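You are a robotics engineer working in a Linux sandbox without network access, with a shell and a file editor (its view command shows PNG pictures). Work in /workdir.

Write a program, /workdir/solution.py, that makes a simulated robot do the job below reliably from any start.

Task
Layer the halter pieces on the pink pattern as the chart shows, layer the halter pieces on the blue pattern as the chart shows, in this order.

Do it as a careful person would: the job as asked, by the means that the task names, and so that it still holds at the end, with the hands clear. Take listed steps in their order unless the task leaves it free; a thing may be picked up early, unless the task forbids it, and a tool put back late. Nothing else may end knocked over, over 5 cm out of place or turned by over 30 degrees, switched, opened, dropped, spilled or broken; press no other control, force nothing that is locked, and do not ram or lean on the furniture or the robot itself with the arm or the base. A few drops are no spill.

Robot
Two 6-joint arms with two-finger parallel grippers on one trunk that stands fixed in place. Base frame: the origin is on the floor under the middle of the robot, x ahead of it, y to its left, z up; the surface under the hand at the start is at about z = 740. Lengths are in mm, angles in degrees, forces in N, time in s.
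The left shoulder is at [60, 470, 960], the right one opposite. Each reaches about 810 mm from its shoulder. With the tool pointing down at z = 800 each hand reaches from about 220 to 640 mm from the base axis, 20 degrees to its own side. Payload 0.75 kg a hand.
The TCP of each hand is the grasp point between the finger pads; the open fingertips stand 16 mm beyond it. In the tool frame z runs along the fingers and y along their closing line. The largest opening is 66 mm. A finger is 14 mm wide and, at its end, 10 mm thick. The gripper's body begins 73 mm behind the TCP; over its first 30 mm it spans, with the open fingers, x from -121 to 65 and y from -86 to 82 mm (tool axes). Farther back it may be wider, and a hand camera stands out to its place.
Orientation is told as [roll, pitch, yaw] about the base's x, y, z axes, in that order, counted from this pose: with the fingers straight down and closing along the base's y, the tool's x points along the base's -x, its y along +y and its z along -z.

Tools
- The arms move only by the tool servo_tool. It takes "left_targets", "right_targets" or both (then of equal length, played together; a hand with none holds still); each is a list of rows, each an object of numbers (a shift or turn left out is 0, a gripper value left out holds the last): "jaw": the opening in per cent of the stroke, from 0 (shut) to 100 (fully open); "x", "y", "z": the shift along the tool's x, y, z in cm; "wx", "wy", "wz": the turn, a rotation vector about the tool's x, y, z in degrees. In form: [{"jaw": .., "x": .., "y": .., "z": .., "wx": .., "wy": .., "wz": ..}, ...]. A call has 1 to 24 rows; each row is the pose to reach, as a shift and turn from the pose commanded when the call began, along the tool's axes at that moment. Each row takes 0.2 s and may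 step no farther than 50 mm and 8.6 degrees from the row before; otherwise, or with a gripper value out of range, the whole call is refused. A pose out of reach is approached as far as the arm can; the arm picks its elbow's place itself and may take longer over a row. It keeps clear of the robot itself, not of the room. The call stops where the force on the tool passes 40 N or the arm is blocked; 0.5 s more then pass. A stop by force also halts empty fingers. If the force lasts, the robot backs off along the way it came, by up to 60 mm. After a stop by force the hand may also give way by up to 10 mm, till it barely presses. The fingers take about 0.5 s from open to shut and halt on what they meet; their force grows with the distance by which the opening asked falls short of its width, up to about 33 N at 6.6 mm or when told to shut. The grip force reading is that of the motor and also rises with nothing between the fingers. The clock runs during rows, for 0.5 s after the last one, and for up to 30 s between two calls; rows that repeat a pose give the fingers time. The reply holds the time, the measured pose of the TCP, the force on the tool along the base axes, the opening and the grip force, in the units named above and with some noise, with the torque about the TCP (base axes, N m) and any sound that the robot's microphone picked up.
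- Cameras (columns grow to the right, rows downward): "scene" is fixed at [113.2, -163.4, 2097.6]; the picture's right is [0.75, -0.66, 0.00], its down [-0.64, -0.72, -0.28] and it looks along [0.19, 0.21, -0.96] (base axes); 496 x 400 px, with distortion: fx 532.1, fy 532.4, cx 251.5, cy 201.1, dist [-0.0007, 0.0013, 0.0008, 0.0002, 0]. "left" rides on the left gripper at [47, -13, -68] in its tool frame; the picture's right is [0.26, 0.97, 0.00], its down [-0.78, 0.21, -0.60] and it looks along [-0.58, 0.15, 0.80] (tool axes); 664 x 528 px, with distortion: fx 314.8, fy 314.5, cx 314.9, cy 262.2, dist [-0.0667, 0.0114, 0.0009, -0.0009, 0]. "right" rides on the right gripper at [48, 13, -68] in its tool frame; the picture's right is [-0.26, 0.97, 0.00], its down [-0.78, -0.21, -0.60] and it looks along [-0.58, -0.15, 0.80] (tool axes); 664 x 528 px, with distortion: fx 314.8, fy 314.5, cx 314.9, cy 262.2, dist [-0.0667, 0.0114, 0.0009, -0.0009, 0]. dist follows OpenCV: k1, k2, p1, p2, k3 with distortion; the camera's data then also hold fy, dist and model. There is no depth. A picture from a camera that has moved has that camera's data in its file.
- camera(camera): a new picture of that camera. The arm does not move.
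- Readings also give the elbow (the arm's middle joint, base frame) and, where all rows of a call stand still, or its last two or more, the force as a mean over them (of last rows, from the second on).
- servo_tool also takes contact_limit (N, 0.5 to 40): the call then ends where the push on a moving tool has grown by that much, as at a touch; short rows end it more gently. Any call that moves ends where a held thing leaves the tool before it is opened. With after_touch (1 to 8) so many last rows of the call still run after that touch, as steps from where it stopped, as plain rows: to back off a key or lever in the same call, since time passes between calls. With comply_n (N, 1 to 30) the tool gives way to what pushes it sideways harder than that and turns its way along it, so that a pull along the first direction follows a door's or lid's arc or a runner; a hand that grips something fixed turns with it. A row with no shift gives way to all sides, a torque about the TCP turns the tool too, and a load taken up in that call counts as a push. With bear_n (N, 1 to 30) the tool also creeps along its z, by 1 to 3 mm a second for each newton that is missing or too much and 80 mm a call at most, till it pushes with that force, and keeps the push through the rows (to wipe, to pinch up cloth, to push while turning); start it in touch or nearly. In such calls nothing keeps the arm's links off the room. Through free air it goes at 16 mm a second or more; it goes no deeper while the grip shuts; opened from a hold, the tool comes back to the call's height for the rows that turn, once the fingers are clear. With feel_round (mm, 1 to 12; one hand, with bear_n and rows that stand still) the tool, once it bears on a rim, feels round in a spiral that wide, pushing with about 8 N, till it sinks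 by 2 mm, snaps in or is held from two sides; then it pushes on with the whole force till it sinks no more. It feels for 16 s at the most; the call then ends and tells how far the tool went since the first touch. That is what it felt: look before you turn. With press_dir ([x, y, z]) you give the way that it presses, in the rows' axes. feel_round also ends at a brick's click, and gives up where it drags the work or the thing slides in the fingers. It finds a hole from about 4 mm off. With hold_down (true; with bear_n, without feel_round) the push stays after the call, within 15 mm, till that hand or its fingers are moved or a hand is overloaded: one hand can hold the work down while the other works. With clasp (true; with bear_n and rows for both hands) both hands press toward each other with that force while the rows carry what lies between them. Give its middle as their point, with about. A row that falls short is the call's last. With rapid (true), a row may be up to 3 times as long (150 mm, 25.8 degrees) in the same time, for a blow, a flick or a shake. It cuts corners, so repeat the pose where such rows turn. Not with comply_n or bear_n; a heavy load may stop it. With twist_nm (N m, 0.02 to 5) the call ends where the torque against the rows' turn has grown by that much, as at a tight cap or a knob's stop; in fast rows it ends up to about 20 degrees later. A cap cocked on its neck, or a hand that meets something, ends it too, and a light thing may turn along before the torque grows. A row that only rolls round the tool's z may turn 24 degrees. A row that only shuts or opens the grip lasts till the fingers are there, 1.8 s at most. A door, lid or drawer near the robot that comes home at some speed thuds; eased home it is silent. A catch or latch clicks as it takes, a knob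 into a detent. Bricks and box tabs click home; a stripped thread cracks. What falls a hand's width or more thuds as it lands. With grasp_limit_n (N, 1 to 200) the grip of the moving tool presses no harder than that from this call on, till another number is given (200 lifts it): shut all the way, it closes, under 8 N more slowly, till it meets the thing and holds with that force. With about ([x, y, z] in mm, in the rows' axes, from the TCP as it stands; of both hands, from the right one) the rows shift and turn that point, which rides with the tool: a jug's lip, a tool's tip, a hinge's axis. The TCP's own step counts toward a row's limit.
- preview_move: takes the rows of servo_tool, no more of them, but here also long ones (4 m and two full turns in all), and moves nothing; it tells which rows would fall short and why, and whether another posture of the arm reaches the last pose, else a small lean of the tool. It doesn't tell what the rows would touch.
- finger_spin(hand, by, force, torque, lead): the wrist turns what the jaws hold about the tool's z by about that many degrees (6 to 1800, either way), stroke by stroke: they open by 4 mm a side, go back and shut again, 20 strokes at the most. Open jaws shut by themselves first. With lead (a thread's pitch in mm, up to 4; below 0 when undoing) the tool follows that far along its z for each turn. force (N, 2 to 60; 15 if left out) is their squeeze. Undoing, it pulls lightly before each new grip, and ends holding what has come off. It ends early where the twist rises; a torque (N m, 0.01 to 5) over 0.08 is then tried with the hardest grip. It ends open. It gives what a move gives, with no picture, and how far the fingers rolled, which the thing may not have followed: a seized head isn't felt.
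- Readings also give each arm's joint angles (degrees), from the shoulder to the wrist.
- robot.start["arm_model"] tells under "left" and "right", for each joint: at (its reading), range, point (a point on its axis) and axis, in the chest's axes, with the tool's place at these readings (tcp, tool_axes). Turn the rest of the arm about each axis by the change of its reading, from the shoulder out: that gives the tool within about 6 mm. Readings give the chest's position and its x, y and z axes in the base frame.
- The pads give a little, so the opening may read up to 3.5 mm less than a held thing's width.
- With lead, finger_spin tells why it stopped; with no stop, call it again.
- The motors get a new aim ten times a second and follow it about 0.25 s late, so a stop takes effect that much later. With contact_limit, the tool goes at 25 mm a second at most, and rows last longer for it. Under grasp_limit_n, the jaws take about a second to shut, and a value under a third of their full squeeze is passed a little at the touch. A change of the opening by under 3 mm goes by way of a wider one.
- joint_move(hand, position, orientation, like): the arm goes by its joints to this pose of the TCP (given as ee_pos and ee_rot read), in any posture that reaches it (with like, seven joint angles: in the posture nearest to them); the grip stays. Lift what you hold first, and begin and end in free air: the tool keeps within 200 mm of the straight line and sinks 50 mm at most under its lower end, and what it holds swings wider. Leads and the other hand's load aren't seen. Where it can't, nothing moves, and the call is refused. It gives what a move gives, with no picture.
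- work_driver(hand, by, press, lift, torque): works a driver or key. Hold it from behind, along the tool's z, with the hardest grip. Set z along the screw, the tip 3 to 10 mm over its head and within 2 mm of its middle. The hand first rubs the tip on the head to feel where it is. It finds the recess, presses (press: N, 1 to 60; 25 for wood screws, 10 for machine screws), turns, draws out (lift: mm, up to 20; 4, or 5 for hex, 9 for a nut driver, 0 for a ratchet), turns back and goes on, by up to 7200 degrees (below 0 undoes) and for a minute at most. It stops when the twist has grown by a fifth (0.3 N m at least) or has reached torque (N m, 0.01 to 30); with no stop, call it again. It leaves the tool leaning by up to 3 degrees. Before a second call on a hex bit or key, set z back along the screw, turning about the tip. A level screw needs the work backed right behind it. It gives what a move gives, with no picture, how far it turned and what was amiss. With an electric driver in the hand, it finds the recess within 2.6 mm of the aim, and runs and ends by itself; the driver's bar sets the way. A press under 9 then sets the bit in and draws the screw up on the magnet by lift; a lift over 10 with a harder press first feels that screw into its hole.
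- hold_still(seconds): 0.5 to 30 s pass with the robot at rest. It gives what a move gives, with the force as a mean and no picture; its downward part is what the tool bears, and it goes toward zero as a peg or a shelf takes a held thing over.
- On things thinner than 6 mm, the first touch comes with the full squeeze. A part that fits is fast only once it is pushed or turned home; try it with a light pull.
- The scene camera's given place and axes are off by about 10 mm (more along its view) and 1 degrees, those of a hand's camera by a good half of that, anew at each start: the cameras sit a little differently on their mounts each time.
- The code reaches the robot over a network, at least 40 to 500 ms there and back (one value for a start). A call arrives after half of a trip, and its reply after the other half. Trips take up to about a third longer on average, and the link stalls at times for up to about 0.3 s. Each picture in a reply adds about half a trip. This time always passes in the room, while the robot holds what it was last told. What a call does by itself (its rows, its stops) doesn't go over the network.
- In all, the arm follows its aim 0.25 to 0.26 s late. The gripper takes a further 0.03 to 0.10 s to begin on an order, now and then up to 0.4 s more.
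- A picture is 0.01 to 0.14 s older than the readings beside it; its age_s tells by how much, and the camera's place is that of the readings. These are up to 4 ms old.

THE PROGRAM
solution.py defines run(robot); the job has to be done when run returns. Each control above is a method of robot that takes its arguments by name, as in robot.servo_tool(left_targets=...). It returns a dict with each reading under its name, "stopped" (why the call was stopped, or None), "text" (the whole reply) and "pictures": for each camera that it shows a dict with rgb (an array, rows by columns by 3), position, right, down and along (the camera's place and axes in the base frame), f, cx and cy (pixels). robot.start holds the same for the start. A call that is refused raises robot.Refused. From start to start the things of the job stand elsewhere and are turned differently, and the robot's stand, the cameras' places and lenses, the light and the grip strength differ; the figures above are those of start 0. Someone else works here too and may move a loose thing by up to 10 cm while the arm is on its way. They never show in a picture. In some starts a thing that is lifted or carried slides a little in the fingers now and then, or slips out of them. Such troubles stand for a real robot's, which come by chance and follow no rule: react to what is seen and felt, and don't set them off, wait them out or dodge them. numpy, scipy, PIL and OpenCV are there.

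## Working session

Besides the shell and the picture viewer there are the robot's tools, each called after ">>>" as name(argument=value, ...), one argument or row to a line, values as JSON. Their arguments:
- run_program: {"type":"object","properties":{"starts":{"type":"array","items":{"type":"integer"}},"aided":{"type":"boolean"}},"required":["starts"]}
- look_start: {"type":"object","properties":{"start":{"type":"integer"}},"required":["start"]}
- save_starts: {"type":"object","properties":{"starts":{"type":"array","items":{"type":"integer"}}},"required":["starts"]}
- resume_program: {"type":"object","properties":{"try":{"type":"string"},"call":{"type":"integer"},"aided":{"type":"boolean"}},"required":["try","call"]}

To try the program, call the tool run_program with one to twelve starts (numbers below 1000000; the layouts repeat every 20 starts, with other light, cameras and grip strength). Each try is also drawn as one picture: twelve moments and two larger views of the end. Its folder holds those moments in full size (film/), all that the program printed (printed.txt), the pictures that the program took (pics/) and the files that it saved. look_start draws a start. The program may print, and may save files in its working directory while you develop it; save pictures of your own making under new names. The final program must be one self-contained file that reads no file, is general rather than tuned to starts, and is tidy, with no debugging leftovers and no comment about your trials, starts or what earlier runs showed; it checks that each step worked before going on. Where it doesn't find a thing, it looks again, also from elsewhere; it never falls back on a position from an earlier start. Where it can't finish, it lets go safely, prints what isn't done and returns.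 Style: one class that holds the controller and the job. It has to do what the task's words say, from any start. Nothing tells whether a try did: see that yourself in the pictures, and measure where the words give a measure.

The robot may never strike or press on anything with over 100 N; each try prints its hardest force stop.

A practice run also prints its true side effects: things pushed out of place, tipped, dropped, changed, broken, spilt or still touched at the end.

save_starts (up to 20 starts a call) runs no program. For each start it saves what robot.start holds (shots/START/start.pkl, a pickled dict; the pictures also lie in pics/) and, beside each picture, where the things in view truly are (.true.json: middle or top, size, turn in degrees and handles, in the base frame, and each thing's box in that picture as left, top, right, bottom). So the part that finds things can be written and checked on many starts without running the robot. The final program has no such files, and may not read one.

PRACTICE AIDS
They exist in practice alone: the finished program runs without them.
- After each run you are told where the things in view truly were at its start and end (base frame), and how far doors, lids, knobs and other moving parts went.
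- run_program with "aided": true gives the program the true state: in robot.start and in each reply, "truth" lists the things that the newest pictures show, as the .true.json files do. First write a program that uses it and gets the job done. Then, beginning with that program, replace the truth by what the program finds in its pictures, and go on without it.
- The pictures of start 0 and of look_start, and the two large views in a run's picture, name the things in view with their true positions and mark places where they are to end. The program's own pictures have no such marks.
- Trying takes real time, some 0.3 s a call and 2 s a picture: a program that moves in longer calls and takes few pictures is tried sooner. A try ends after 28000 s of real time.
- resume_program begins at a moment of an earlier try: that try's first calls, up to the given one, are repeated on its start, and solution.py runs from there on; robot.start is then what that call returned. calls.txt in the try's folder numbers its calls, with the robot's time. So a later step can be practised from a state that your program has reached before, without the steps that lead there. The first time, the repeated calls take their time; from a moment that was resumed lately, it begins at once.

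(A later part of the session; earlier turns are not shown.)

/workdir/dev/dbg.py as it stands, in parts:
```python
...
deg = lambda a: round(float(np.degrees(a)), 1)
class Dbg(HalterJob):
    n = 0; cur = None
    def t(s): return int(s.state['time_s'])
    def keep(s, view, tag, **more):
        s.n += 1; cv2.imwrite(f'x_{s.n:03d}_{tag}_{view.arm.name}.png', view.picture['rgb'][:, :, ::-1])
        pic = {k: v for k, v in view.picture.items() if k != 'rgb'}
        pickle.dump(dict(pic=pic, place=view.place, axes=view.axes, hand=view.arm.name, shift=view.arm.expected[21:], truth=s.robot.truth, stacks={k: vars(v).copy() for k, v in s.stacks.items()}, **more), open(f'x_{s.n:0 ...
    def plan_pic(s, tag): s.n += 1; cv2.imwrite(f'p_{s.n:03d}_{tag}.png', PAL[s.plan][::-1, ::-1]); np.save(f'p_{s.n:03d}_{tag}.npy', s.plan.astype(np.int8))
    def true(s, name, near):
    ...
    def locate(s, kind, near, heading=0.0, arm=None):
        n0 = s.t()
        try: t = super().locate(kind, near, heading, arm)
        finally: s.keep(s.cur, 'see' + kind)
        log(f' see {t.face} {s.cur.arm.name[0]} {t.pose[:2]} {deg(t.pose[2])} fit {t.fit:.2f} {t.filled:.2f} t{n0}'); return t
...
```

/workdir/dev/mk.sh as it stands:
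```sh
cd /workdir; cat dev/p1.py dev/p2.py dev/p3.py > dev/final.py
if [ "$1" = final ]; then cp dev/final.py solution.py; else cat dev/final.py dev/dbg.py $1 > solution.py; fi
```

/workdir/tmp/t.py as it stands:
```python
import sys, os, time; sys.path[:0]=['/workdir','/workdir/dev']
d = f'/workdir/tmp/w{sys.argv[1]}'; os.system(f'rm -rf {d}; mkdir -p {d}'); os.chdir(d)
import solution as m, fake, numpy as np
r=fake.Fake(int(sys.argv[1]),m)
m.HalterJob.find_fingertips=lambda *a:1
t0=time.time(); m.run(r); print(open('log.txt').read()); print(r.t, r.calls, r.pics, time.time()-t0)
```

View /workdir/tmp/a.png

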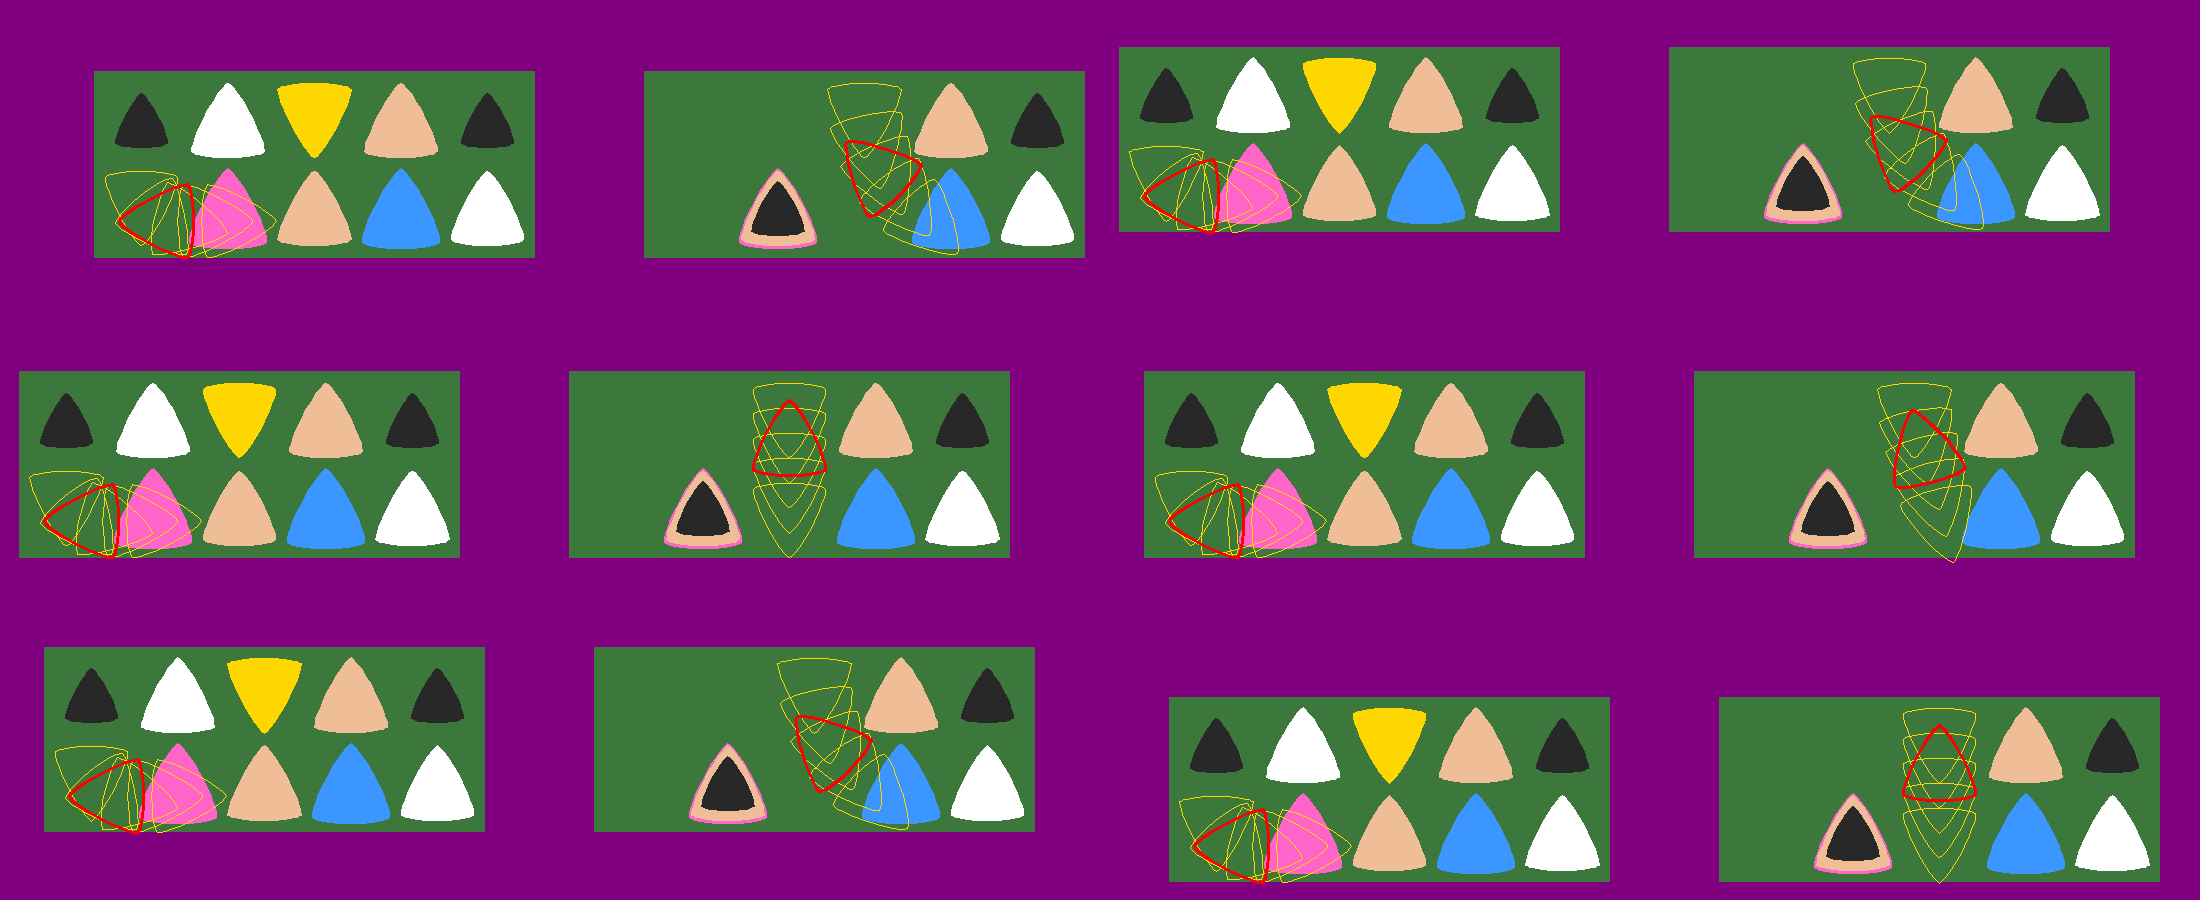

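```bash
cd /workdir && (OMP_NUM_THREADS=1 timeout 550 python tmp/t.py 16 > tmp/o16.txt 2>&1 & OMP_NUM_THREADS=1 timeout 550 python tmp/t.py 0 > tmp/o0.txt 2>&1; wait); grep -v -e steer -e held tmp/o16.txt | cut -c1-150;  grep -v -e steer -e held tmp/o0.txt | cut -c1-150
```

```text
The pink pattern is layered.
The blue pattern is layered.
survey 48 [8, 8] [array([0., 0.]), array([0., 0.])] gold2 mesh2 lini2 cup2 pink1 blue1
 see pink l [261.4 192.5] -0.0 fit 0.88 1.00 t48
 see blue r [ 261.3 -152.4] -0.0 fit 0.88 1.00 t53
 see glitter l [261.8 365.8] 180.0 fit 0.99 1.00 t58
  pinch l [-6.6 -0.3] h -0.0 pitch 0.0 skew 0.0 o 1.5 lands 1 stops 0
  lane bend 90.0 to [236.5 170.7] over [236.5 335.7]
 see plain l [242.8 340.4] 88.5 fit 0.98 1.00 t96
  pinch l [-7.9  0.5] h -0.0 pitch 0.0 skew 0.0 o 1.5 lands 1 stops 0
  stack moved [-0.3 -1.6] -0.2
RESULT pink gold True [-2.1  0.5] 0.1 f 0.67 0.87  t157
 see mesh l [437.8 192.8] 0.0 fit 0.98 1.00 t157
  pinch l [-10.2   1.4] h 0.0 pitch 0.0 skew 0.0 o 1.5 lands 1 stops 0
RESULT pink mesh True [-1.1  4. ] 2.3 f 0.76 1.00  t213
 see lining l [261.8  19.8] 0.0 fit 0.99 1.00 t213
  pinch l [-9.4  2.2] h 0.0 pitch 0.0 skew 0.0 o 1.5 lands 1 stops 0
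RESULT pink lining True [-3.1  4.2] 1.1 f 0.84 0.97  t348
 see cup l [437.8 365.8] 0.1 fit 0.97 1.00 t348
  pinch l [-11.8   0.4] h 0.0 pitch 0.0 skew 0.0 o 1.5 lands 1 stops 0
RESULT pink cup True [-3.3  1.3] 0.1 f 0.63 0.89  t392
 see glitter l [437.6  20. ] 180.0 fit 0.99 1.00 t392
  pinch l [-6.  -1.5] h 0.0 pitch 0.0 skew 0.0 o 1.5 lands 1 stops 0
  lane bend 0.0 to [237.6  20.1] over [402.6  20.1]
 see plain l [402.1  20. ] -0.0 fit 0.98 1.00 t428
  pinch r [-7.9 -3.4] h -1.9 pitch -30.0 skew 0.0 o 1.5 lands 1 stops 0
  stack moved [-0.1  1.4] 0.3
  stack moved [-0.1  0.1] -0.0
  stack moved [-0. -0.] 0.1
  stack moved [ 0.1 -0. ] -0.1
RESULT blue gold True [-2.4 -0.1] -0.1 f 0.57 0.97  t565
 see mesh r [ 261.8 -325.8] 0.0 fit 0.98 1.00 t565
  pinch r [-8.5 -0.2] h 0.0 pitch 0.0 skew 0.0 o 1.5 lands 1 stops 0
RESULT blue mesh True [-2.2 -0.6] -2.7 f 0.76 0.99  t704
 see lining r [ 437.8 -152.8] -0.0 fit 0.99 1.00 t704
  pinch r [-9.6 -1.1] h 0.0 pitch 0.0 skew 0.0 o 1.5 lands 1 stops 0
RESULT blue lining True [-1.7 -0.6] -2.8 f 0.67 0.99  t842
 see cup r [ 437.7 -325.8] 0.0 fit 0.97 1.00 t842
  pinch r [-11.8  -0.6] h 0.0 pitch 0.0 skew 0.0 o 1.5 lands 1 stops 0
RESULT blue cup True [-3.4 -1.2] -0.1 f 0.64 0.91  t886

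888.4000000000373 395 143 128.91541981697083
The pink pattern is layered.
The blue pattern is layered.
survey 48 [8, 8] [array([0., 0.]), array([0., 0.])] gold2 mesh2 lini2 cup2 pink1 blue1
 see pink l [361.3 292.5] -0.0 fit 0.89 1.00 t48
 see blue r [361.4 -52.5] -0.0 fit 0.88 1.00 t53
 see glitter l [361.8 465.8] -180.0 fit 0.99 1.00 t58
  pinch l [-6.5 -0. ] h 0.0 pitch 0.0 skew 0.0 o 1.5 lands 1 stops 0
  lane bend 90.0 to [336.6 270.7] over [336.5 435.7]
 see plain l [343.7 440.4] 87.3 fit 0.99 1.00 t98
  pinch l [-8.1  0.5] h 0.0 pitch 0.0 skew 0.0 o 1.5 lands 1 stops 0
  stack moved [-0.3 -1.2] -0.2
RESULT pink gold True [-0.4 -0.1] 0.4 f 0.68 0.93  t165
 see mesh l [537.7 292.9] 0.0 fit 0.98 1.00 t165
  pinch l [-10.5   0.8] h -0.0 pitch 0.0 skew 0.0 o 1.5 lands 1 stops 0
RESULT pink mesh True [-0.2  3.7] 0.8 f 0.89 1.00  t228
 see lining l [361.7 119.8] 0.0 fit 0.99 1.00 t228
  pinch l [-9.8  1.7] h 0.0 pitch 0.0 skew 0.0 o 1.5 lands 1 stops 0
RESULT pink lining True [-0.6  3.3] 0.6 f 0.90 1.00  t322
 see cup l [537.7 465.8] -0.0 fit 0.97 1.00 t322
  pinch l [-12.6  -0. ] h 0.0 pitch 0.0 skew 0.0 o 1.5 lands 1 stops 0
RESULT pink cup True [-3.3  1.2] 0.1 f 0.63 0.92  t367
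 see glitter l [537.5 120. ] 180.0 fit 0.99 1.00 t367
  pinch l [-5.7 -1.2] h -0.0 pitch 0.0 skew 0.0 o 1.5 lands 1 stops 0
  lane bend 30.0 to [324.2  17.4] over [467.1  99.9]
 see plain l [472.2  99.4] 28.7 fit 0.97 1.00 t402
  pinch l [-8.6  2.4] h -0.4 pitch -6.0 skew 0.0 o 1.5 lands 1 stops 0
  stack moved [-0.2 -2. ] 0.0
  stack moved [-0. -0.] -0.1
  stack moved [-0. -0.] 0.0
  stack moved [-0.  0.] -0.0
RESULT blue gold True [-1.3  0.5] 0.3 f 0.65 0.76  t554
 see mesh r [ 361.8 -225.8] -0.0 fit 0.98 1.00 t554
  pinch r [-9.5 -1. ] h -0.0 pitch 0.0 skew 0.0 o 1.5 lands 1 stops 0
RESULT blue mesh True [-0.3 -3. ] -0.7 f 0.73 1.00  t649
 see lining r [537.4 -53. ] 0.1 fit 0.99 1.00 t649
  pinch r [-6.7 -1.6] h -2.2 pitch -36.0 skew 16.0 o 1.5 lands 2 stops 0
RESULT blue lining True [ 0.1 -2.9] -2.0 f 0.71 0.99  t817
 see cup r [ 537.7 -225.8] 0.1 fit 0.97 1.00 t817
  pinch r [-12.5  -1.2] h 0.0 pitch 0.0 skew 0.0 o 1.5 lands 1 stops 0
RESULT blue cup True [-3.3 -1. ] -0.1 f 0.66 0.97  t859

862.4000000000324 388 145 125.34630942344666
```

```bash
cd /workdir && python - <<'EOF'
s = open('dev/dbg.py').read()
s = s.replace("        n0 = s.t()\n", "        n0 = s.t()\n        if n0 > LIMIT: raise TimeoutError\n").replace("class Dbg(", "LIMIT = 1400\nclass Dbg(")
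open('dev/dbg.py', 'w').write(s)
EOF
sh dev/mk.sh
```

```text
(no output)
```

>>> run_program(
  starts=[1,3,4,0,2,15,16,12],
  aided=true,
)

```text
start 1: the program ran to its end; ended at 531 s after 456 calls; force stops 1, the hardest at 40 N; side effects: none; picture: runs/022_start1/film.png
truly, at the start (base frame, mm): gold piece middle [330.0, 316.0, 750.0]; gold piece middle [505.0, -30.0, 750.0]; mesh piece middle [471.0, 143.0, 750.0]; mesh piece middle [294.0, -376.0, 750.0]; lining piece middle [295.0, -30.0, 750.0]; lining piece middle [470.0, -203.0, 750.0]; triangle cup middle [476.0, 316.0, 763.0]; triangle cup middle [476.0, -376.0, 763.0]; pink pattern middle [312.0, 143.0, 751.0], turned -90.0 degrees; blue pattern middle [312.0, -203.0, 751.0], turned -90.0 degrees; green work board middle [400.0, -30.0, 744.0], turned -90.0 degrees; black thumb nut middle [715.0, -230.0, 1175.0], turned -90.0 degrees; black thumb nut middle [715.0, -290.0, 1175.0], turned -90.0 degrees; chart middle [754.0, -207.0, 873.0], turned -85.0 degrees; winder bed middle [760.0, -30.0, 1200.0], turned -90.0 degrees
truly, at the end (base frame, mm): gold piece middle [251.0, 159.0, 755.0]; gold piece middle [505.0, -30.0, 750.0]; mesh piece middle [471.0, 143.0, 750.0]; mesh piece middle [294.0, -376.0, 750.0]; lining piece middle [295.0, -30.0, 750.0]; lining piece middle [471.0, -203.0, 750.0]; triangle cup middle [476.0, 316.0, 763.0]; triangle cup middle [476.0, -376.0, 763.0]; pink pattern middle [312.0, 143.0, 751.0], turned -90.0 degrees; blue pattern middle [312.0, -203.0, 751.0], turned -90.0 degrees; skirt on a hanger middle [548.0, -775.0, 1092.0], turned -178.0 degrees; black thumb nut middle [715.0, -290.0, 1175.0], turned -90.0 degrees
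Stopped: the gold piece lies too near the robot.
Not done on the pink pattern: gold, mesh, lining, cup.
Not done on the blue pattern: gold, mesh, lining, cup.

start 3: the program ran to its end; ended at 898 s after 688 calls; force stops 1, the hardest at 40 N; side effects: none; picture: runs/022_start3/film.png
truly, at the start (base frame, mm): gold piece middle [330.0, 316.0, 750.0]; gold piece middle [505.0, -30.0, 750.0]; mesh piece middle [471.0, 143.0, 750.0]; mesh piece middle [294.0, -376.0, 750.0]; lining piece middle [295.0, -30.0, 750.0]; lining piece middle [470.0, -203.0, 750.0]; triangle cup middle [476.0, 316.0, 763.0]; triangle cup middle [476.0, -376.0, 763.0]; pink pattern middle [312.0, 143.0, 751.0], turned -90.0 degrees; blue pattern middle [312.0, -203.0, 751.0], turned -90.0 degrees; green work board middle [400.0, -30.0, 744.0], turned -90.0 degrees; black thumb nut middle [715.0, -230.0, 1175.0], turned -90.0 degrees; black thumb nut middle [715.0, -290.0, 1175.0], turned -90.0 degrees
truly, at the end (base frame, mm): gold piece middle [293.0, 145.0, 754.0]; gold piece middle [243.0, -204.0, 757.0]; mesh piece middle [297.0, 148.0, 756.0]; mesh piece middle [295.0, -376.0, 750.0]; lining piece middle [293.0, 142.0, 757.0]; lining piece middle [471.0, -203.0, 750.0]; triangle cup middle [297.0, 145.0, 771.0]; triangle cup middle [476.0, -376.0, 763.0]; pink pattern middle [312.0, 143.0, 751.0], turned -90.0 degrees; blue pattern middle [312.0, -203.0, 751.0], turned -90.0 degrees; skirt on a hanger middle [548.0, -775.0, 1092.0], turned -178.0 degrees; chart middle [716.0, -222.0, 873.0], turned -88.0 degrees; black thumb nut middle [715.0, -290.0, 1175.0], turned -90.0 degrees
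Stopped: the gold piece lies too near the robot.
The pink pattern is layered.
Not done on the blue pattern: gold, mesh, lining, cup.

start 4: the program ran to its end; ended at 614 s after 331 calls; force stops 5, the hardest at 41 N; side effects: none; picture: runs/022_start4/film.png
truly, at the start (base frame, mm): gold piece middle [330.0, 316.0, 750.0]; gold piece middle [505.0, -30.0, 750.0]; mesh piece middle [471.0, 143.0, 750.0]; mesh piece middle [294.0, -376.0, 750.0]; lining piece middle [295.0, -30.0, 750.0]; lining piece middle [470.0, -203.0, 750.0]; triangle cup middle [476.0, 316.0, 763.0]; triangle cup middle [476.0, -376.0, 763.0]; pink pattern middle [312.0, 143.0, 751.0], turned -90.0 degrees; blue pattern middle [312.0, -203.0, 751.0], turned -90.0 degrees; green work board middle [400.0, -30.0, 744.0], turned -90.0 degrees; black thumb nut middle [715.0, -230.0, 1175.0], turned -90.0 degrees
truly, at the end (base frame, mm): gold piece middle [294.0, 159.0, 760.0]; gold piece middle [505.0, -30.0, 750.0]; mesh piece middle [471.0, 143.0, 750.0]; mesh piece middle [294.0, -376.0, 750.0]; lining piece middle [295.0, -30.0, 750.0]; lining piece middle [471.0, -203.0, 750.0]; triangle cup middle [476.0, 316.0, 763.0]; triangle cup middle [476.0, -376.0, 763.0]; pink pattern middle [312.0, 143.0, 751.0], turned -90.0 degrees; blue pattern middle [312.0, -203.0, 751.0], turned -90.0 degrees; skirt on a hanger middle [548.0, -775.0, 1092.0], turned -178.0 degrees
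Stopped: the fingers got no firm hold of the gold piece.
Not done on the pink pattern: gold, mesh, lining, cup.
Not done on the blue pattern: gold, mesh, lining, cup.

start 0: the program ran to its end; ended at 569 s after 326 calls; force stops 1, the hardest at 40 N; side effects: none; picture: runs/022_start0/film.png
truly, at the start (base frame, mm): gold piece middle [379.0, 466.0, 750.0]; gold piece middle [555.0, 120.0, 750.0]; mesh piece middle [521.0, 293.0, 750.0]; mesh piece middle [345.0, -226.0, 750.0]; lining piece middle [345.0, 120.0, 750.0]; lining piece middle [521.0, -53.0, 750.0]; triangle cup middle [526.0, 466.0, 763.0]; triangle cup middle [526.0, -226.0, 763.0]; pink pattern middle [362.0, 293.0, 751.0], turned -90.0 degrees; blue pattern middle [362.0, -53.0, 751.0], turned -90.0 degrees; green work board middle [450.0, 120.0, 744.0], turned -90.0 degrees; black thumb nut middle [765.0, -80.0, 1175.0], turned -90.0 degrees; black thumb nut middle [765.0, -140.0, 1175.0], turned -90.0 degrees
truly, at the end (base frame, mm): gold piece middle [342.0, 296.0, 756.0]; gold piece middle [555.0, 120.0, 750.0]; mesh piece middle [521.0, 293.0, 750.0]; mesh piece middle [345.0, -226.0, 750.0]; lining piece middle [345.0, 120.0, 750.0]; lining piece middle [521.0, -53.0, 750.0]; triangle cup middle [526.0, 466.0, 763.0]; triangle cup middle [526.0, -226.0, 763.0]; pink pattern middle [364.0, 291.0, 751.0], turned -91.0 degrees; blue pattern middle [362.0, -53.0, 751.0], turned -90.0 degrees; skirt on a hanger middle [598.0, -625.0, 1092.0], turned -178.0 degrees; green work board middle [450.0, 120.0, 744.0], turned -90.0 degrees; blouse on a hanger middle [594.0, -702.0, 1118.0], turned 178.0 degrees
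Stopped: the fingers got no firm hold of the gold piece.
Not done on the pink pattern: gold, mesh, lining, cup.
Not done on the blue pattern: gold, mesh, lining, cup.

start 2: the program ran to its end; ended at 448 s after 258 calls; force stops 3, the hardest at 40 N; side effects: none; picture: runs/022_start2/film.png
truly, at the start (base frame, mm): gold piece middle [329.0, 466.0, 750.0]; gold piece middle [505.0, 120.0, 750.0]; mesh piece middle [471.0, 293.0, 750.0]; mesh piece middle [295.0, -226.0, 750.0]; lining piece middle [295.0, 120.0, 750.0]; lining piece middle [471.0, -53.0, 750.0]; triangle cup middle [476.0, 466.0, 763.0]; triangle cup middle [476.0, -226.0, 763.0]; pink pattern middle [312.0, 293.0, 751.0], turned -90.0 degrees; blue pattern middle [312.0, -53.0, 751.0], turned -90.0 degrees; green work board middle [400.0, 120.0, 744.0], turned -90.0 degrees; chart middle [729.0, -34.0, 873.0], turned -85.0 degrees
truly, at the end (base frame, mm): gold piece middle [316.0, 428.0, 752.0]; gold piece middle [505.0, 120.0, 750.0]; mesh piece middle [471.0, 293.0, 750.0]; mesh piece middle [295.0, -226.0, 750.0]; lining piece middle [295.0, 120.0, 750.0]; lining piece middle [471.0, -53.0, 750.0]; triangle cup middle [476.0, 466.0, 763.0]; triangle cup middle [476.0, -226.0, 763.0]; pink pattern middle [312.0, 293.0, 751.0], turned -90.0 degrees; blue pattern middle [312.0, -53.0, 751.0], turned -90.0 degrees; skirt on a hanger middle [548.0, -625.0, 1092.0], turned -178.0 degrees; green work board middle [400.0, 120.0, 744.0], turned -90.0 degrees; blouse on a hanger middle [544.0, -702.0, 1118.0], turned 178.0 degrees
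Stopped: it did not come to lie flat and in place.
Not done on the pink pattern: gold, mesh, lining, cup.
Not done on the blue pattern: gold, mesh, lining, cup.

start 15: the program ran to its end; ended at 851 s after 488 calls; force stops 2, the hardest at 40 N; side effects: none; picture: runs/022_start15/film.png
truly, at the start (base frame, mm): gold piece middle [380.0, 416.0, 750.0]; gold piece middle [555.0, 70.0, 750.0]; mesh piece middle [521.0, 243.0, 750.0]; mesh piece middle [344.0, -276.0, 750.0]; lining piece middle [345.0, 70.0, 750.0]; lining piece middle [521.0, -103.0, 750.0]; triangle cup middle [526.0, 416.0, 763.0]; triangle cup middle [526.0, -276.0, 763.0]; pink pattern middle [362.0, 243.0, 751.0], turned -90.0 degrees; blue pattern middle [362.0, -103.0, 751.0], turned -90.0 degrees; green work board middle [450.0, 70.0, 744.0], turned -90.0 degrees; black thumb nut middle [765.0, -130.0, 1175.0], turned -90.0 degrees
truly, at the end (base frame, mm): gold piece middle [343.0, 238.0, 754.0]; gold piece middle [349.0, -105.0, 754.0]; mesh piece middle [344.0, 246.0, 755.0]; mesh piece middle [343.0, -99.0, 755.0]; lining piece middle [343.0, 246.0, 757.0]; lining piece middle [344.0, -101.0, 757.0]; triangle cup middle [346.0, 246.0, 771.0]; triangle cup middle [348.0, -106.0, 771.0]; pink pattern middle [362.0, 243.0, 751.0], turned -90.0 degrees; blue pattern middle [363.0, -104.0, 751.0], turned -90.0 degrees; skirt on a hanger middle [598.0, -675.0, 1092.0], turned -178.0 degrees; green work board middle [450.0, 70.0, 744.0], turned -90.0 degrees
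The pink pattern is layered.
The blue pattern is layered.

start 16: the program ran to its end; ended at 548 s after 449 calls; force stops 1, the hardest at 43 N; side effects: none; picture: runs/022_start16/film.png
truly, at the start (base frame, mm): gold piece middle [280.0, 366.0, 750.0]; gold piece middle [455.0, 20.0, 750.0]; mesh piece middle [421.0, 193.0, 750.0]; mesh piece middle [244.0, -326.0, 750.0]; lining piece middle [245.0, 20.0, 750.0]; lining piece middle [421.0, -153.0, 750.0]; triangle cup middle [426.0, 366.0, 763.0]; triangle cup middle [426.0, -326.0, 763.0]; pink pattern middle [262.0, 193.0, 751.0], turned -90.0 degrees; blue pattern middle [262.0, -153.0, 751.0], turned -90.0 degrees; green work board middle [350.0, 20.0, 744.0], turned -90.0 degrees; black thumb nut middle [665.0, -180.0, 1175.0], turned -90.0 degrees; black thumb nut middle [665.0, -240.0, 1175.0], turned -90.0 degrees; winder bed middle [710.0, 20.0, 1200.0], turned -90.0 degrees; long green board middle [730.0, 20.0, 1174.0], turned -90.0 degrees; stop latch middle [725.0, -304.0, 1173.0], turned -90.0 degrees
truly, at the end (base frame, mm): gold piece middle [245.0, 315.0, 750.0]; gold piece middle [455.0, 20.0, 750.0]; mesh piece middle [421.0, 193.0, 750.0]; mesh piece middle [244.0, -326.0, 750.0]; lining piece middle [245.0, 20.0, 750.0]; lining piece middle [421.0, -153.0, 750.0]; triangle cup middle [426.0, 366.0, 763.0]; triangle cup middle [426.0, -326.0, 763.0]; pink pattern middle [262.0, 193.0, 751.0], turned -90.0 degrees; blue pattern middle [262.0, -153.0, 751.0], turned -90.0 degrees; skirt on a hanger middle [498.0, -725.0, 1092.0], turned -178.0 degrees; black thumb nut middle [665.0, -240.0, 1175.0], turned -90.0 degrees
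Stopped: the gold piece lies too near the robot.
Not done on the pink pattern: gold, mesh, lining, cup.
Not done on the blue pattern: gold, mesh, lining, cup.

start 12: the program ran to its end; ended at 1404 s after 733 calls; force stops 5, the hardest at 40 N; side effects: none; picture: runs/022_start12/film.png
truly, at the start (base frame, mm): gold piece middle [329.0, 416.0, 750.0]; gold piece middle [505.0, 70.0, 750.0]; mesh piece middle [471.0, 243.0, 750.0]; mesh piece middle [295.0, -276.0, 750.0]; lining piece middle [295.0, 70.0, 750.0]; lining piece middle [471.0, -103.0, 750.0]; triangle cup middle [476.0, 416.0, 763.0]; triangle cup middle [476.0, -276.0, 763.0]; pink pattern middle [312.0, 243.0, 751.0], turned -90.0 degrees; blue pattern middle [312.0, -103.0, 751.0], turned -90.0 degrees; green work board middle [400.0, 70.0, 744.0], turned -90.0 degrees; black thumb nut middle [715.0, -130.0, 1175.0], turned -90.0 degrees; black thumb nut middle [715.0, -190.0, 1175.0], turned -90.0 degrees
truly, at the end (base frame, mm): gold piece middle [291.0, 241.0, 754.0]; gold piece middle [526.0, -115.0, 761.0]; mesh piece middle [293.0, 244.0, 756.0]; mesh piece middle [293.0, -276.0, 750.0]; lining piece middle [295.0, 245.0, 757.0]; lining piece middle [470.0, -103.0, 750.0]; triangle cup middle [291.0, 246.0, 771.0]; triangle cup middle [474.0, -277.0, 763.0]; pink pattern middle [312.0, 243.0, 751.0], turned -90.0 degrees; blue pattern middle [311.0, -101.0, 751.0], turned -89.0 degrees; green work board middle [399.0, 69.0, 744.0], turned -90.0 degrees
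```

```bash
cd /workdir; for n in 1 3 4 0; do echo "=== $n"; cut -c1-210 runs/022_start$n/log.txt; done
```

```text
=== 1
survey 64 [8, 8] [array([0., 0.]), array([0., 0.])] gold2 mesh2 lini2 cup2 pink1 blue1
 see pink l [309.  141.2] -0.0 fit 0.77 1.00 t64
 see blue r [ 309.3 -204.9] -0.0 fit 0.93 1.00 t71
 see glitter l [309.7 314.2] -180.0 fit 0.88 1.00 t78
  pinch l [-6.2 -1.6] h 0.2 pitch 0.0 skew 0.0 o 1.4 lands 1 stops 0
  lane bend 90.0 to [284.6 119.1] over [284.5 284.1]
 see plain l [286.3 281.7] 90.5 fit 0.96 1.00 t117
  pinch l [-8.5  0.4] h 0.9 pitch 0.0 skew -0.0 o 1.4 lands 1 stops 1
  stack moved [ 0.  -0.4] 0.0
  steer -47/-14.1/-8 f31,6 | -32/-6.2/+40 f31,9 | -21/-3.2/+10 f42,6 | -9/+0.5/+28 f32,23 | -1/+4.8/+0 f34,39 | -1/+4.9/+0 f35,39
  held [-0.8  3.1] -2.2 worst 6.6
  stack moved [0. 0.] 0.0
  steer -43/-8.7/-7 f6,2
  held [-43.2  -7.9] 0.9 worst 45.3
  stack moved [ 0.  -0.1] 0.0
  steer -43/-16.1/-3 f28,7 | -32/-15.5/+10 f23,6 | -26/-10.7/+25 f18,6
  held [-28.    3.1] 17.9 worst 51.3
  stack moved [0.1 0. ] -0.0
  steer -44/-17.6/-5 f30,8 | -31/-14.7/+28 f18,6
  held [-34.7   2.2] 22.1 worst 63.5
RESULT pink gold False [ 1.  -5.7] 7.4 f 0.11 0.19 true [-44.  16.] top 767.0 t257
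 see glitter l [234.2 186.7] 118.0 fit 0.17 0.27 t257
TROUBLE <run_path>.GiveUp: the gold piece lies too near the robot
survey 317 [20, 18] [array([0., 0.]), array([0., 0.])] gold2 mesh2 lini2 cup2 pink1 blue1
 see glitter l [233.3 198.4] 108.5 fit 0.16 0.51 t317
TROUBLE <run_path>.GiveUp: the gold piece lies too near the robot
survey 387 [28, 23] [array([0., 0.]), array([0., 0.])] gold2 mesh2 lini2 cup2 pink1 blue1
 see glitter l [234.6 184.9] 118.4 fit 0.15 0.23 t387
TROUBLE <run_path>.GiveUp: the gold piece lies too near the robot
survey 456 [36, 28] [array([0., 0.]), array([0., 0.])] gold2 mesh2 lini2 cup2 pink1 blue1
 see glitter l [233.1 199.4] 108.0 fit 0.17 0.57 t456
TROUBLE <run_path>.GiveUp: the gold piece lies too near the robot
survey 526 [44, 33] [array([0., 0.]), array([0., 0.])] gold2 mesh2 lini2 cup2 pink1 blue1
=== 3
survey 64 [8, 8] [array([0., 0.]), array([0., 0.])] gold2 mesh2 lini2 cup2 pink1 blue1
 see pink l [310.3 137.5] -0.0 fit 0.86 1.00 t64
 see blue r [ 310.6 -208.5] -0.1 fit 0.87 1.00 t71
 see glitter l [310.9 310.7] 179.9 fit 0.93 1.00 t77
  pinch l [-6.4 -0.5] h 0.5 pitch 0.0 skew 0.0 o 1.7 lands 1 stops 0
  lane bend 90.0 to [285.4 115.6] over [285.6 280.6]
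 see plain l [294.5 273.6] 92.2 fit 0.97 1.00 t117
  pinch l [-8.5 -0.6] h 0.9 pitch 0.0 skew 0.0 o 1.4 lands 1 stops 0
  stack moved [-0.2 -0.3] 0.1
  steer -53/-1.9/+2 f52,50 | -33/-3.5/-7 f59,83 | -21/+0.1/+15 f59,91 | -10/-1.2/-2 f75,94 | -3/-1.7/-2 f59,86 | -2/-1.9/-1 f60,89
  held [-1.5 -1.5] 0.5 worst 2.9
RESULT pink gold True [-0.9  1.4] -0.8 f 0.72 0.91 true [-2.  2.] top 760.0 t185
 see mesh l [486.9 137.7] 0.0 fit 0.93 1.00 t185
  pinch l [-8.9  1.4] h 1.3 pitch -6.0 skew 0.0 o 1.5 lands 1 stops 0
  steer -50/-6.4/-1 f57,65 | -38/-5.1/+14 f61,88 | -16/-2.8/+7 f76,89 | -11/-0.5/+26 f70,85 | -3/-0.6/-4 f82,96 | -0/-0.9/-1 f79,94 | -0/-0.9/-1 f79,94
  held [-0.3 -0.8] 0.1 worst 1.0
RESULT pink mesh True [1.7 5. ] 0.0 f 0.86 0.99 true [1. 4.] top 768.0 t250
 see lining r [310.7 -35.4] -0.0 fit 0.90 1.00 t250
  pinch l [-7.3  1.5] h 1.2 pitch -12.0 skew 0.0 o 1.7 lands 1 stops 0
  steer -55/-6.8/+4 f53,76 | -33/-3.2/+11 f49,81 | -18/-0.8/+7 f52,90 | -8/-0.6/+7 f73,94 | -3/-2.6/-2 f85,99 | -3/-2.4/-3 f83,99 | -1/-2.7/-0 f91,100
  held [-0.9 -1.7] 1.2 worst 3.9
  steer -55/-2.9/+5 f47,73 | -28/+1.2/+5 f64,77 | -18/-1.1/-12 f80,88 | -12/+2.6/+14 f62,95 | -2/+1.5/-3 f77,100 | -0/+2.0/+1 f82,100 | -0/+2.2/+1 f83,100
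  held [-0.4  1.8] -0.5 worst 2.5
RESULT pink lining True [-1.6 -0.6] -0.8 f 0.90 1.00 true [-2. -1.] top 763.0 t360
 see cup l [487.6 310.9] 0.0 fit 0.95 1.00 t360
  pinch l [-8.1  4.2] h 0.9 pitch 0.0 skew 0.0 o 3.9 lands 1 stops 0
  cupheld [2.8 5.9] -1.8 f 0.63 0.91
RESULT pink cup True [-2.2  2.8] -0.1 f 0.95 1.00 true [2. 2.] top 786.0 t410
 see glitter r [487.4 -35.5] 180.0 fit 0.85 1.00 t410
  pinch r [-7.2 -1.1] h 0.3 pitch 0.0 skew 0.0 o 1.9 lands 1 stops 1
  lane bend 45.0 to [ 274.2 -169.2] over [390.9 -52.6]
 see plain r [414.1 -39.5] 41.3 fit 0.93 1.00 t454
  pinch r [-5.9 -0.8] h 1.5 pitch -18.0 skew 0.0 o 1.5 lands 2 stops 0
  stack moved [ 0.2 -0.4] 0.0
  steer -52/-4.4/-8 f30,40 | -34/-2.6/+5 f45,60 | -19/-0.9/+11 f41,62 | -11/-0.3/+7 f47,60 | -2/-0.2/+3 f45,59 | -0/-0.1/+1 f45,59
  held [-0.4  0.3] 0.5 worst 1.1
  stack moved [0.  0.1] 0.0
  steer -52/-0.8/-8 f39,35 | -28/+0.6/+9 f47,48 | -23/-2.4/-14 f39,58 | -7/+6.5/+35 f40,59 | 1/+4.7/-8 f24,31 | 1/+5.0/-4 f23,31 | 1/+6.8/+8 f21,30
  held [1.5 7.5] 0.8 worst 8.6
  stack moved [-0. -0.] -0.0
  steer -45/+24.5/+5 f41,23 | -31/+23.2/-22 f31,33 | -23/+19.3/-22 f43,46 | -13/+16.0/-19 f42,48 | -7/+18.0/+2 f43,48 | -2/+18.4/+1 f42,48
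  held [-2.  11.6] -8.8 worst 25.4
  stack moved [ 0.1 -0.1] 0.0
  steer -44/+1.3/-3 f14,6
  held [-44.2  -0.2] -1.9 worst 46.7
RESULT blue gold False [-0.2 -3. ] -2.9 f 0.07 0.13 true [-52.  -1.] top 769.0 t621
 see plain r [ 234.9 -195.9] 118.7 fit 0.16 0.11 t621
TROUBLE <run_path>.GiveUp: the gold piece lies too near the robot
survey 691 [26, 27] [array([0., 0.]), array([0., 0.])] gold1 mesh1 lini1 cup1 pink0 blue1
 see plain r [ 234.7 -197.5] 119.1 fit 0.15 0.12 t691
TROUBLE <run_path>.GiveUp: the gold piece lies too near the robot
survey 759 [31, 35] [array([0., 0.]), array([0., 0.])] gold1 mesh1 lini1 cup1 pink0 blue1
 see plain r [ 234.7 -198.8] 119.3 fit 0.14 0.09 t759
TROUBLE <run_path>.GiveUp: the gold piece lies too near the robot
survey 828 [36, 43] [array([0., 0.]), array([0., 0.])] gold1 mesh1 lini1 cup1 pink0 blue1
 see plain r [ 234.8 -197.4] 118.8 fit 0.14 0.11 t828
TROUBLE <run_path>.GiveUp: the gold piece lies too near the robot
survey 893 [41, 51] [array([0., 0.]), array([0., 0.])] gold1 mesh1 lini1 cup1 pink0 blue1
=== 4
survey 66 [8, 8] [array([0., 0.]), array([0., 0.])] gold2 mesh2 lini2 cup2 pink1 blue1
 see pink l [311.6 139.5] -0.0 fit 0.89 1.00 t66
 see blue r [ 311.8 -206.5] -0.1 fit 0.88 1.00 t73
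 see glitter l [312.1 312.7] 180.0 fit 0.93 1.00 t80
  pinch l [-5.6 -1.1] h 0.3 pitch 0.0 skew 0.0 o 1.6 lands 1 stops 1
  lane bend 90.0 to [286.8 117.6] over [286.9 282.6]
 see plain l [293.9 278.8] 93.0 fit 0.98 1.00 t123
  pinch l [-8.3  2.1] h 0.0 pitch 0.0 skew 0.0 o 1.6 lands 1 stops 1
  stack moved [-0.3 -0.4] 0.1
  steer -51/-2.0/+8 f46,60 | -32/-3.3/-6 f51,75 | -20/+0.4/+13 f54,67 | -10/+0.4/-4 f47,53 | -2/+0.9/+1 f46,58 | 0/+1.2/+0 f46,57
  held [0.1 0.9] -0.5 worst 1.6
  stack moved [-0.  0.] 0.0
  steer -53/+0.2/+8 f46,57 | -30/-1.5/-11 f60,77 | -19/+1.6/+10 f61,85 | -11/-0.5/-17 f31,40 | -1/+0.8/+3 f47,60 | -0/+1.3/+0 f44,58
  held [-0.4  0.9] -0.6 worst 1.9
  stack moved [0.1 0. ] -0.2
  steer -44/+4.1/-19 f13,18
  held [-44.6  -5.1] -11.8 worst 59.0
  stack moved [-0.  -0.1] 0.2
  steer -45/-4.7/-14 f46,47 | -34/-2.1/+20 f28,41 | -21/+1.2/+5 f33,42 | -11/+2.1/-9 f34,43 | 0/-0.8/-3 f30,43 | 0/-1.2/-2 f28,42 | 1/-1.5/-2 f28,41
  held [ 0.9 -1.6] -0.2 worst 2.1
RESULT pink gold False [ 0.9 -8.5] 0.1 f 0.35 0.49 true [-1. 16.] top 772.0 t287
 see plain l [287.8 183.1] 107.7 fit 0.26 0.33 t287
  GRIPSTOP stopped in row 1 (left hand): the force on the tool passed its limit at 41 N (the readings are from after the stop); the
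TROUBLE <run_path>.GiveUp: the fingers got no firm hold of the gold piece
survey 363 [20, 18] [array([0., 0.]), array([0., 0.])] gold2 mesh2 lini2 cup2 pink1 blue1
 see plain l [287.9 183.4] 107.5 fit 0.25 0.33 t363
TROUBLE <run_path>.GiveUp: the fingers got no firm hold of the gold piece
survey 445 [28, 23] [array([0., 0.]), array([0., 0.])] gold2 mesh2 lini2 cup2 pink1 blue1
 see plain l [287.7 183. ] 107.6 fit 0.26 0.34 t445
TROUBLE <run_path>.GiveUp: the fingers got no firm hold of the gold piece
survey 527 [36, 28] [array([0., 0.]), array([0., 0.])] gold2 mesh2 lini2 cup2 pink1 blue1
 see plain l [287.7 183.1] 107.8 fit 0.26 0.34 t527
TROUBLE <run_path>.GiveUp: the fingers got no firm hold of the gold piece
survey 608 [44, 33] [array([0., 0.]), array([0., 0.])] gold2 mesh2 lini2 cup2 pink1 blue1
=== 0
survey 61 [8, 7] [array([0., 0.]), array([0., 0.])] gold2 mesh2 lini2 cup2 pink1 blue1
 see pink l [364.1 294.5] -0.1 fit 0.75 1.00 t61
 see blue r [364.4 -51.7] -0.0 fit 0.95 1.00 t67
 see glitter l [364.8 467.5] 180.0 fit 0.84 1.00 t73
  pinch l [-7.  -2.2] h 0.1 pitch 0.0 skew -0.0 o 1.8 lands 1 stops 0
  lane bend 90.0 to [339.5 272.4] over [339.6 437.4]
 see plain l [353.8 437. ] 98.2 fit 0.96 1.00 t112
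  pinch l [-7.7  0.1] h 0.5 pitch 0.0 skew 0.0 o 1.7 lands 1 stops 1
  stack moved [ 0.1 -0.3] 0.0
  steer -47/+17.8/+10 f17,27
  held [-47.1  14.8] -3.8 worst 55.2
  stack moved [ 0. -0.] 0.0
  steer -44/-22.8/+6 f32,41 | -36/-20.6/+25 f32,41 | -17/-16.9/+19 f35,52 | -11/-15.7/+20 f35,52 | -3/-18.0/-4 f41,52 | -1/-18.1/-1 f39,52
  held [ -1.2 -11.4] 8.6 worst 24.4
  stack moved [-0.  0.] -0.0
  steer -43/-17.4/-5 f23,28 | -28/-23.9/+35 f35,44 | -20/-23.2/+17 f40,52 | -11/-21.6/+20 f42,52 | -4/-24.1/-4 f47,51 | -1/-24.8/-2 f44,51 | 1/-25.3/-1 f43,51
  held [  0.1 -15.8] 12.2 worst 33.7
  stack moved [-0.  0.] 0.0
  steer -47/-21.0/+5 f31,40 | -36/-21.3/+25 f31,38 | -18/-18.8/+20 f38,52 | -9/-18.1/+19 f37,52 | -5/-20.5/-5 f41,52 | 2/-20.6/+3 f42,52 | 2/-20.9/-2 f46,52
  held [  1.7 -13.7] 9.3 worst 27.0
RESULT pink gold False [ -1.1 -10.4] 6.9 f 0.49 0.53 true [-5.  5.] top 766.0 t272
 see plain l [331.1 314.7] 120.6 fit 0.22 0.29 t272
TROUBLE <run_path>.GiveUp: the fingers got no firm hold of the gold piece
survey 341 [20, 16] [array([0., 0.]), array([0., 0.])] gold2 mesh2 lini2 cup2 pink1 blue1
 see plain l [331. 315.] 120.3 fit 0.22 0.29 t341
TROUBLE <run_path>.GiveUp: the fingers got no firm hold of the gold piece
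survey 415 [28, 20] [array([0., 0.]), array([0., 0.])] gold2 mesh2 lini2 cup2 pink1 blue1
 see plain l [331.1 315. ] 120.3 fit 0.22 0.29 t415
TROUBLE <run_path>.GiveUp: the fingers got no firm hold of the gold piece
survey 489 [36, 24] [array([0., 0.]), array([0., 0.])] gold2 mesh2 lini2 cup2 pink1 blue1
 see plain l [331.1 314.9] 120.3 fit 0.22 0.29 t489
TROUBLE <run_path>.GiveUp: the fingers got no firm hold of the gold piece
survey 565 [44, 28] [array([0., 0.]), array([0., 0.])] gold2 mesh2 lini2 cup2 pink1 blue1
```

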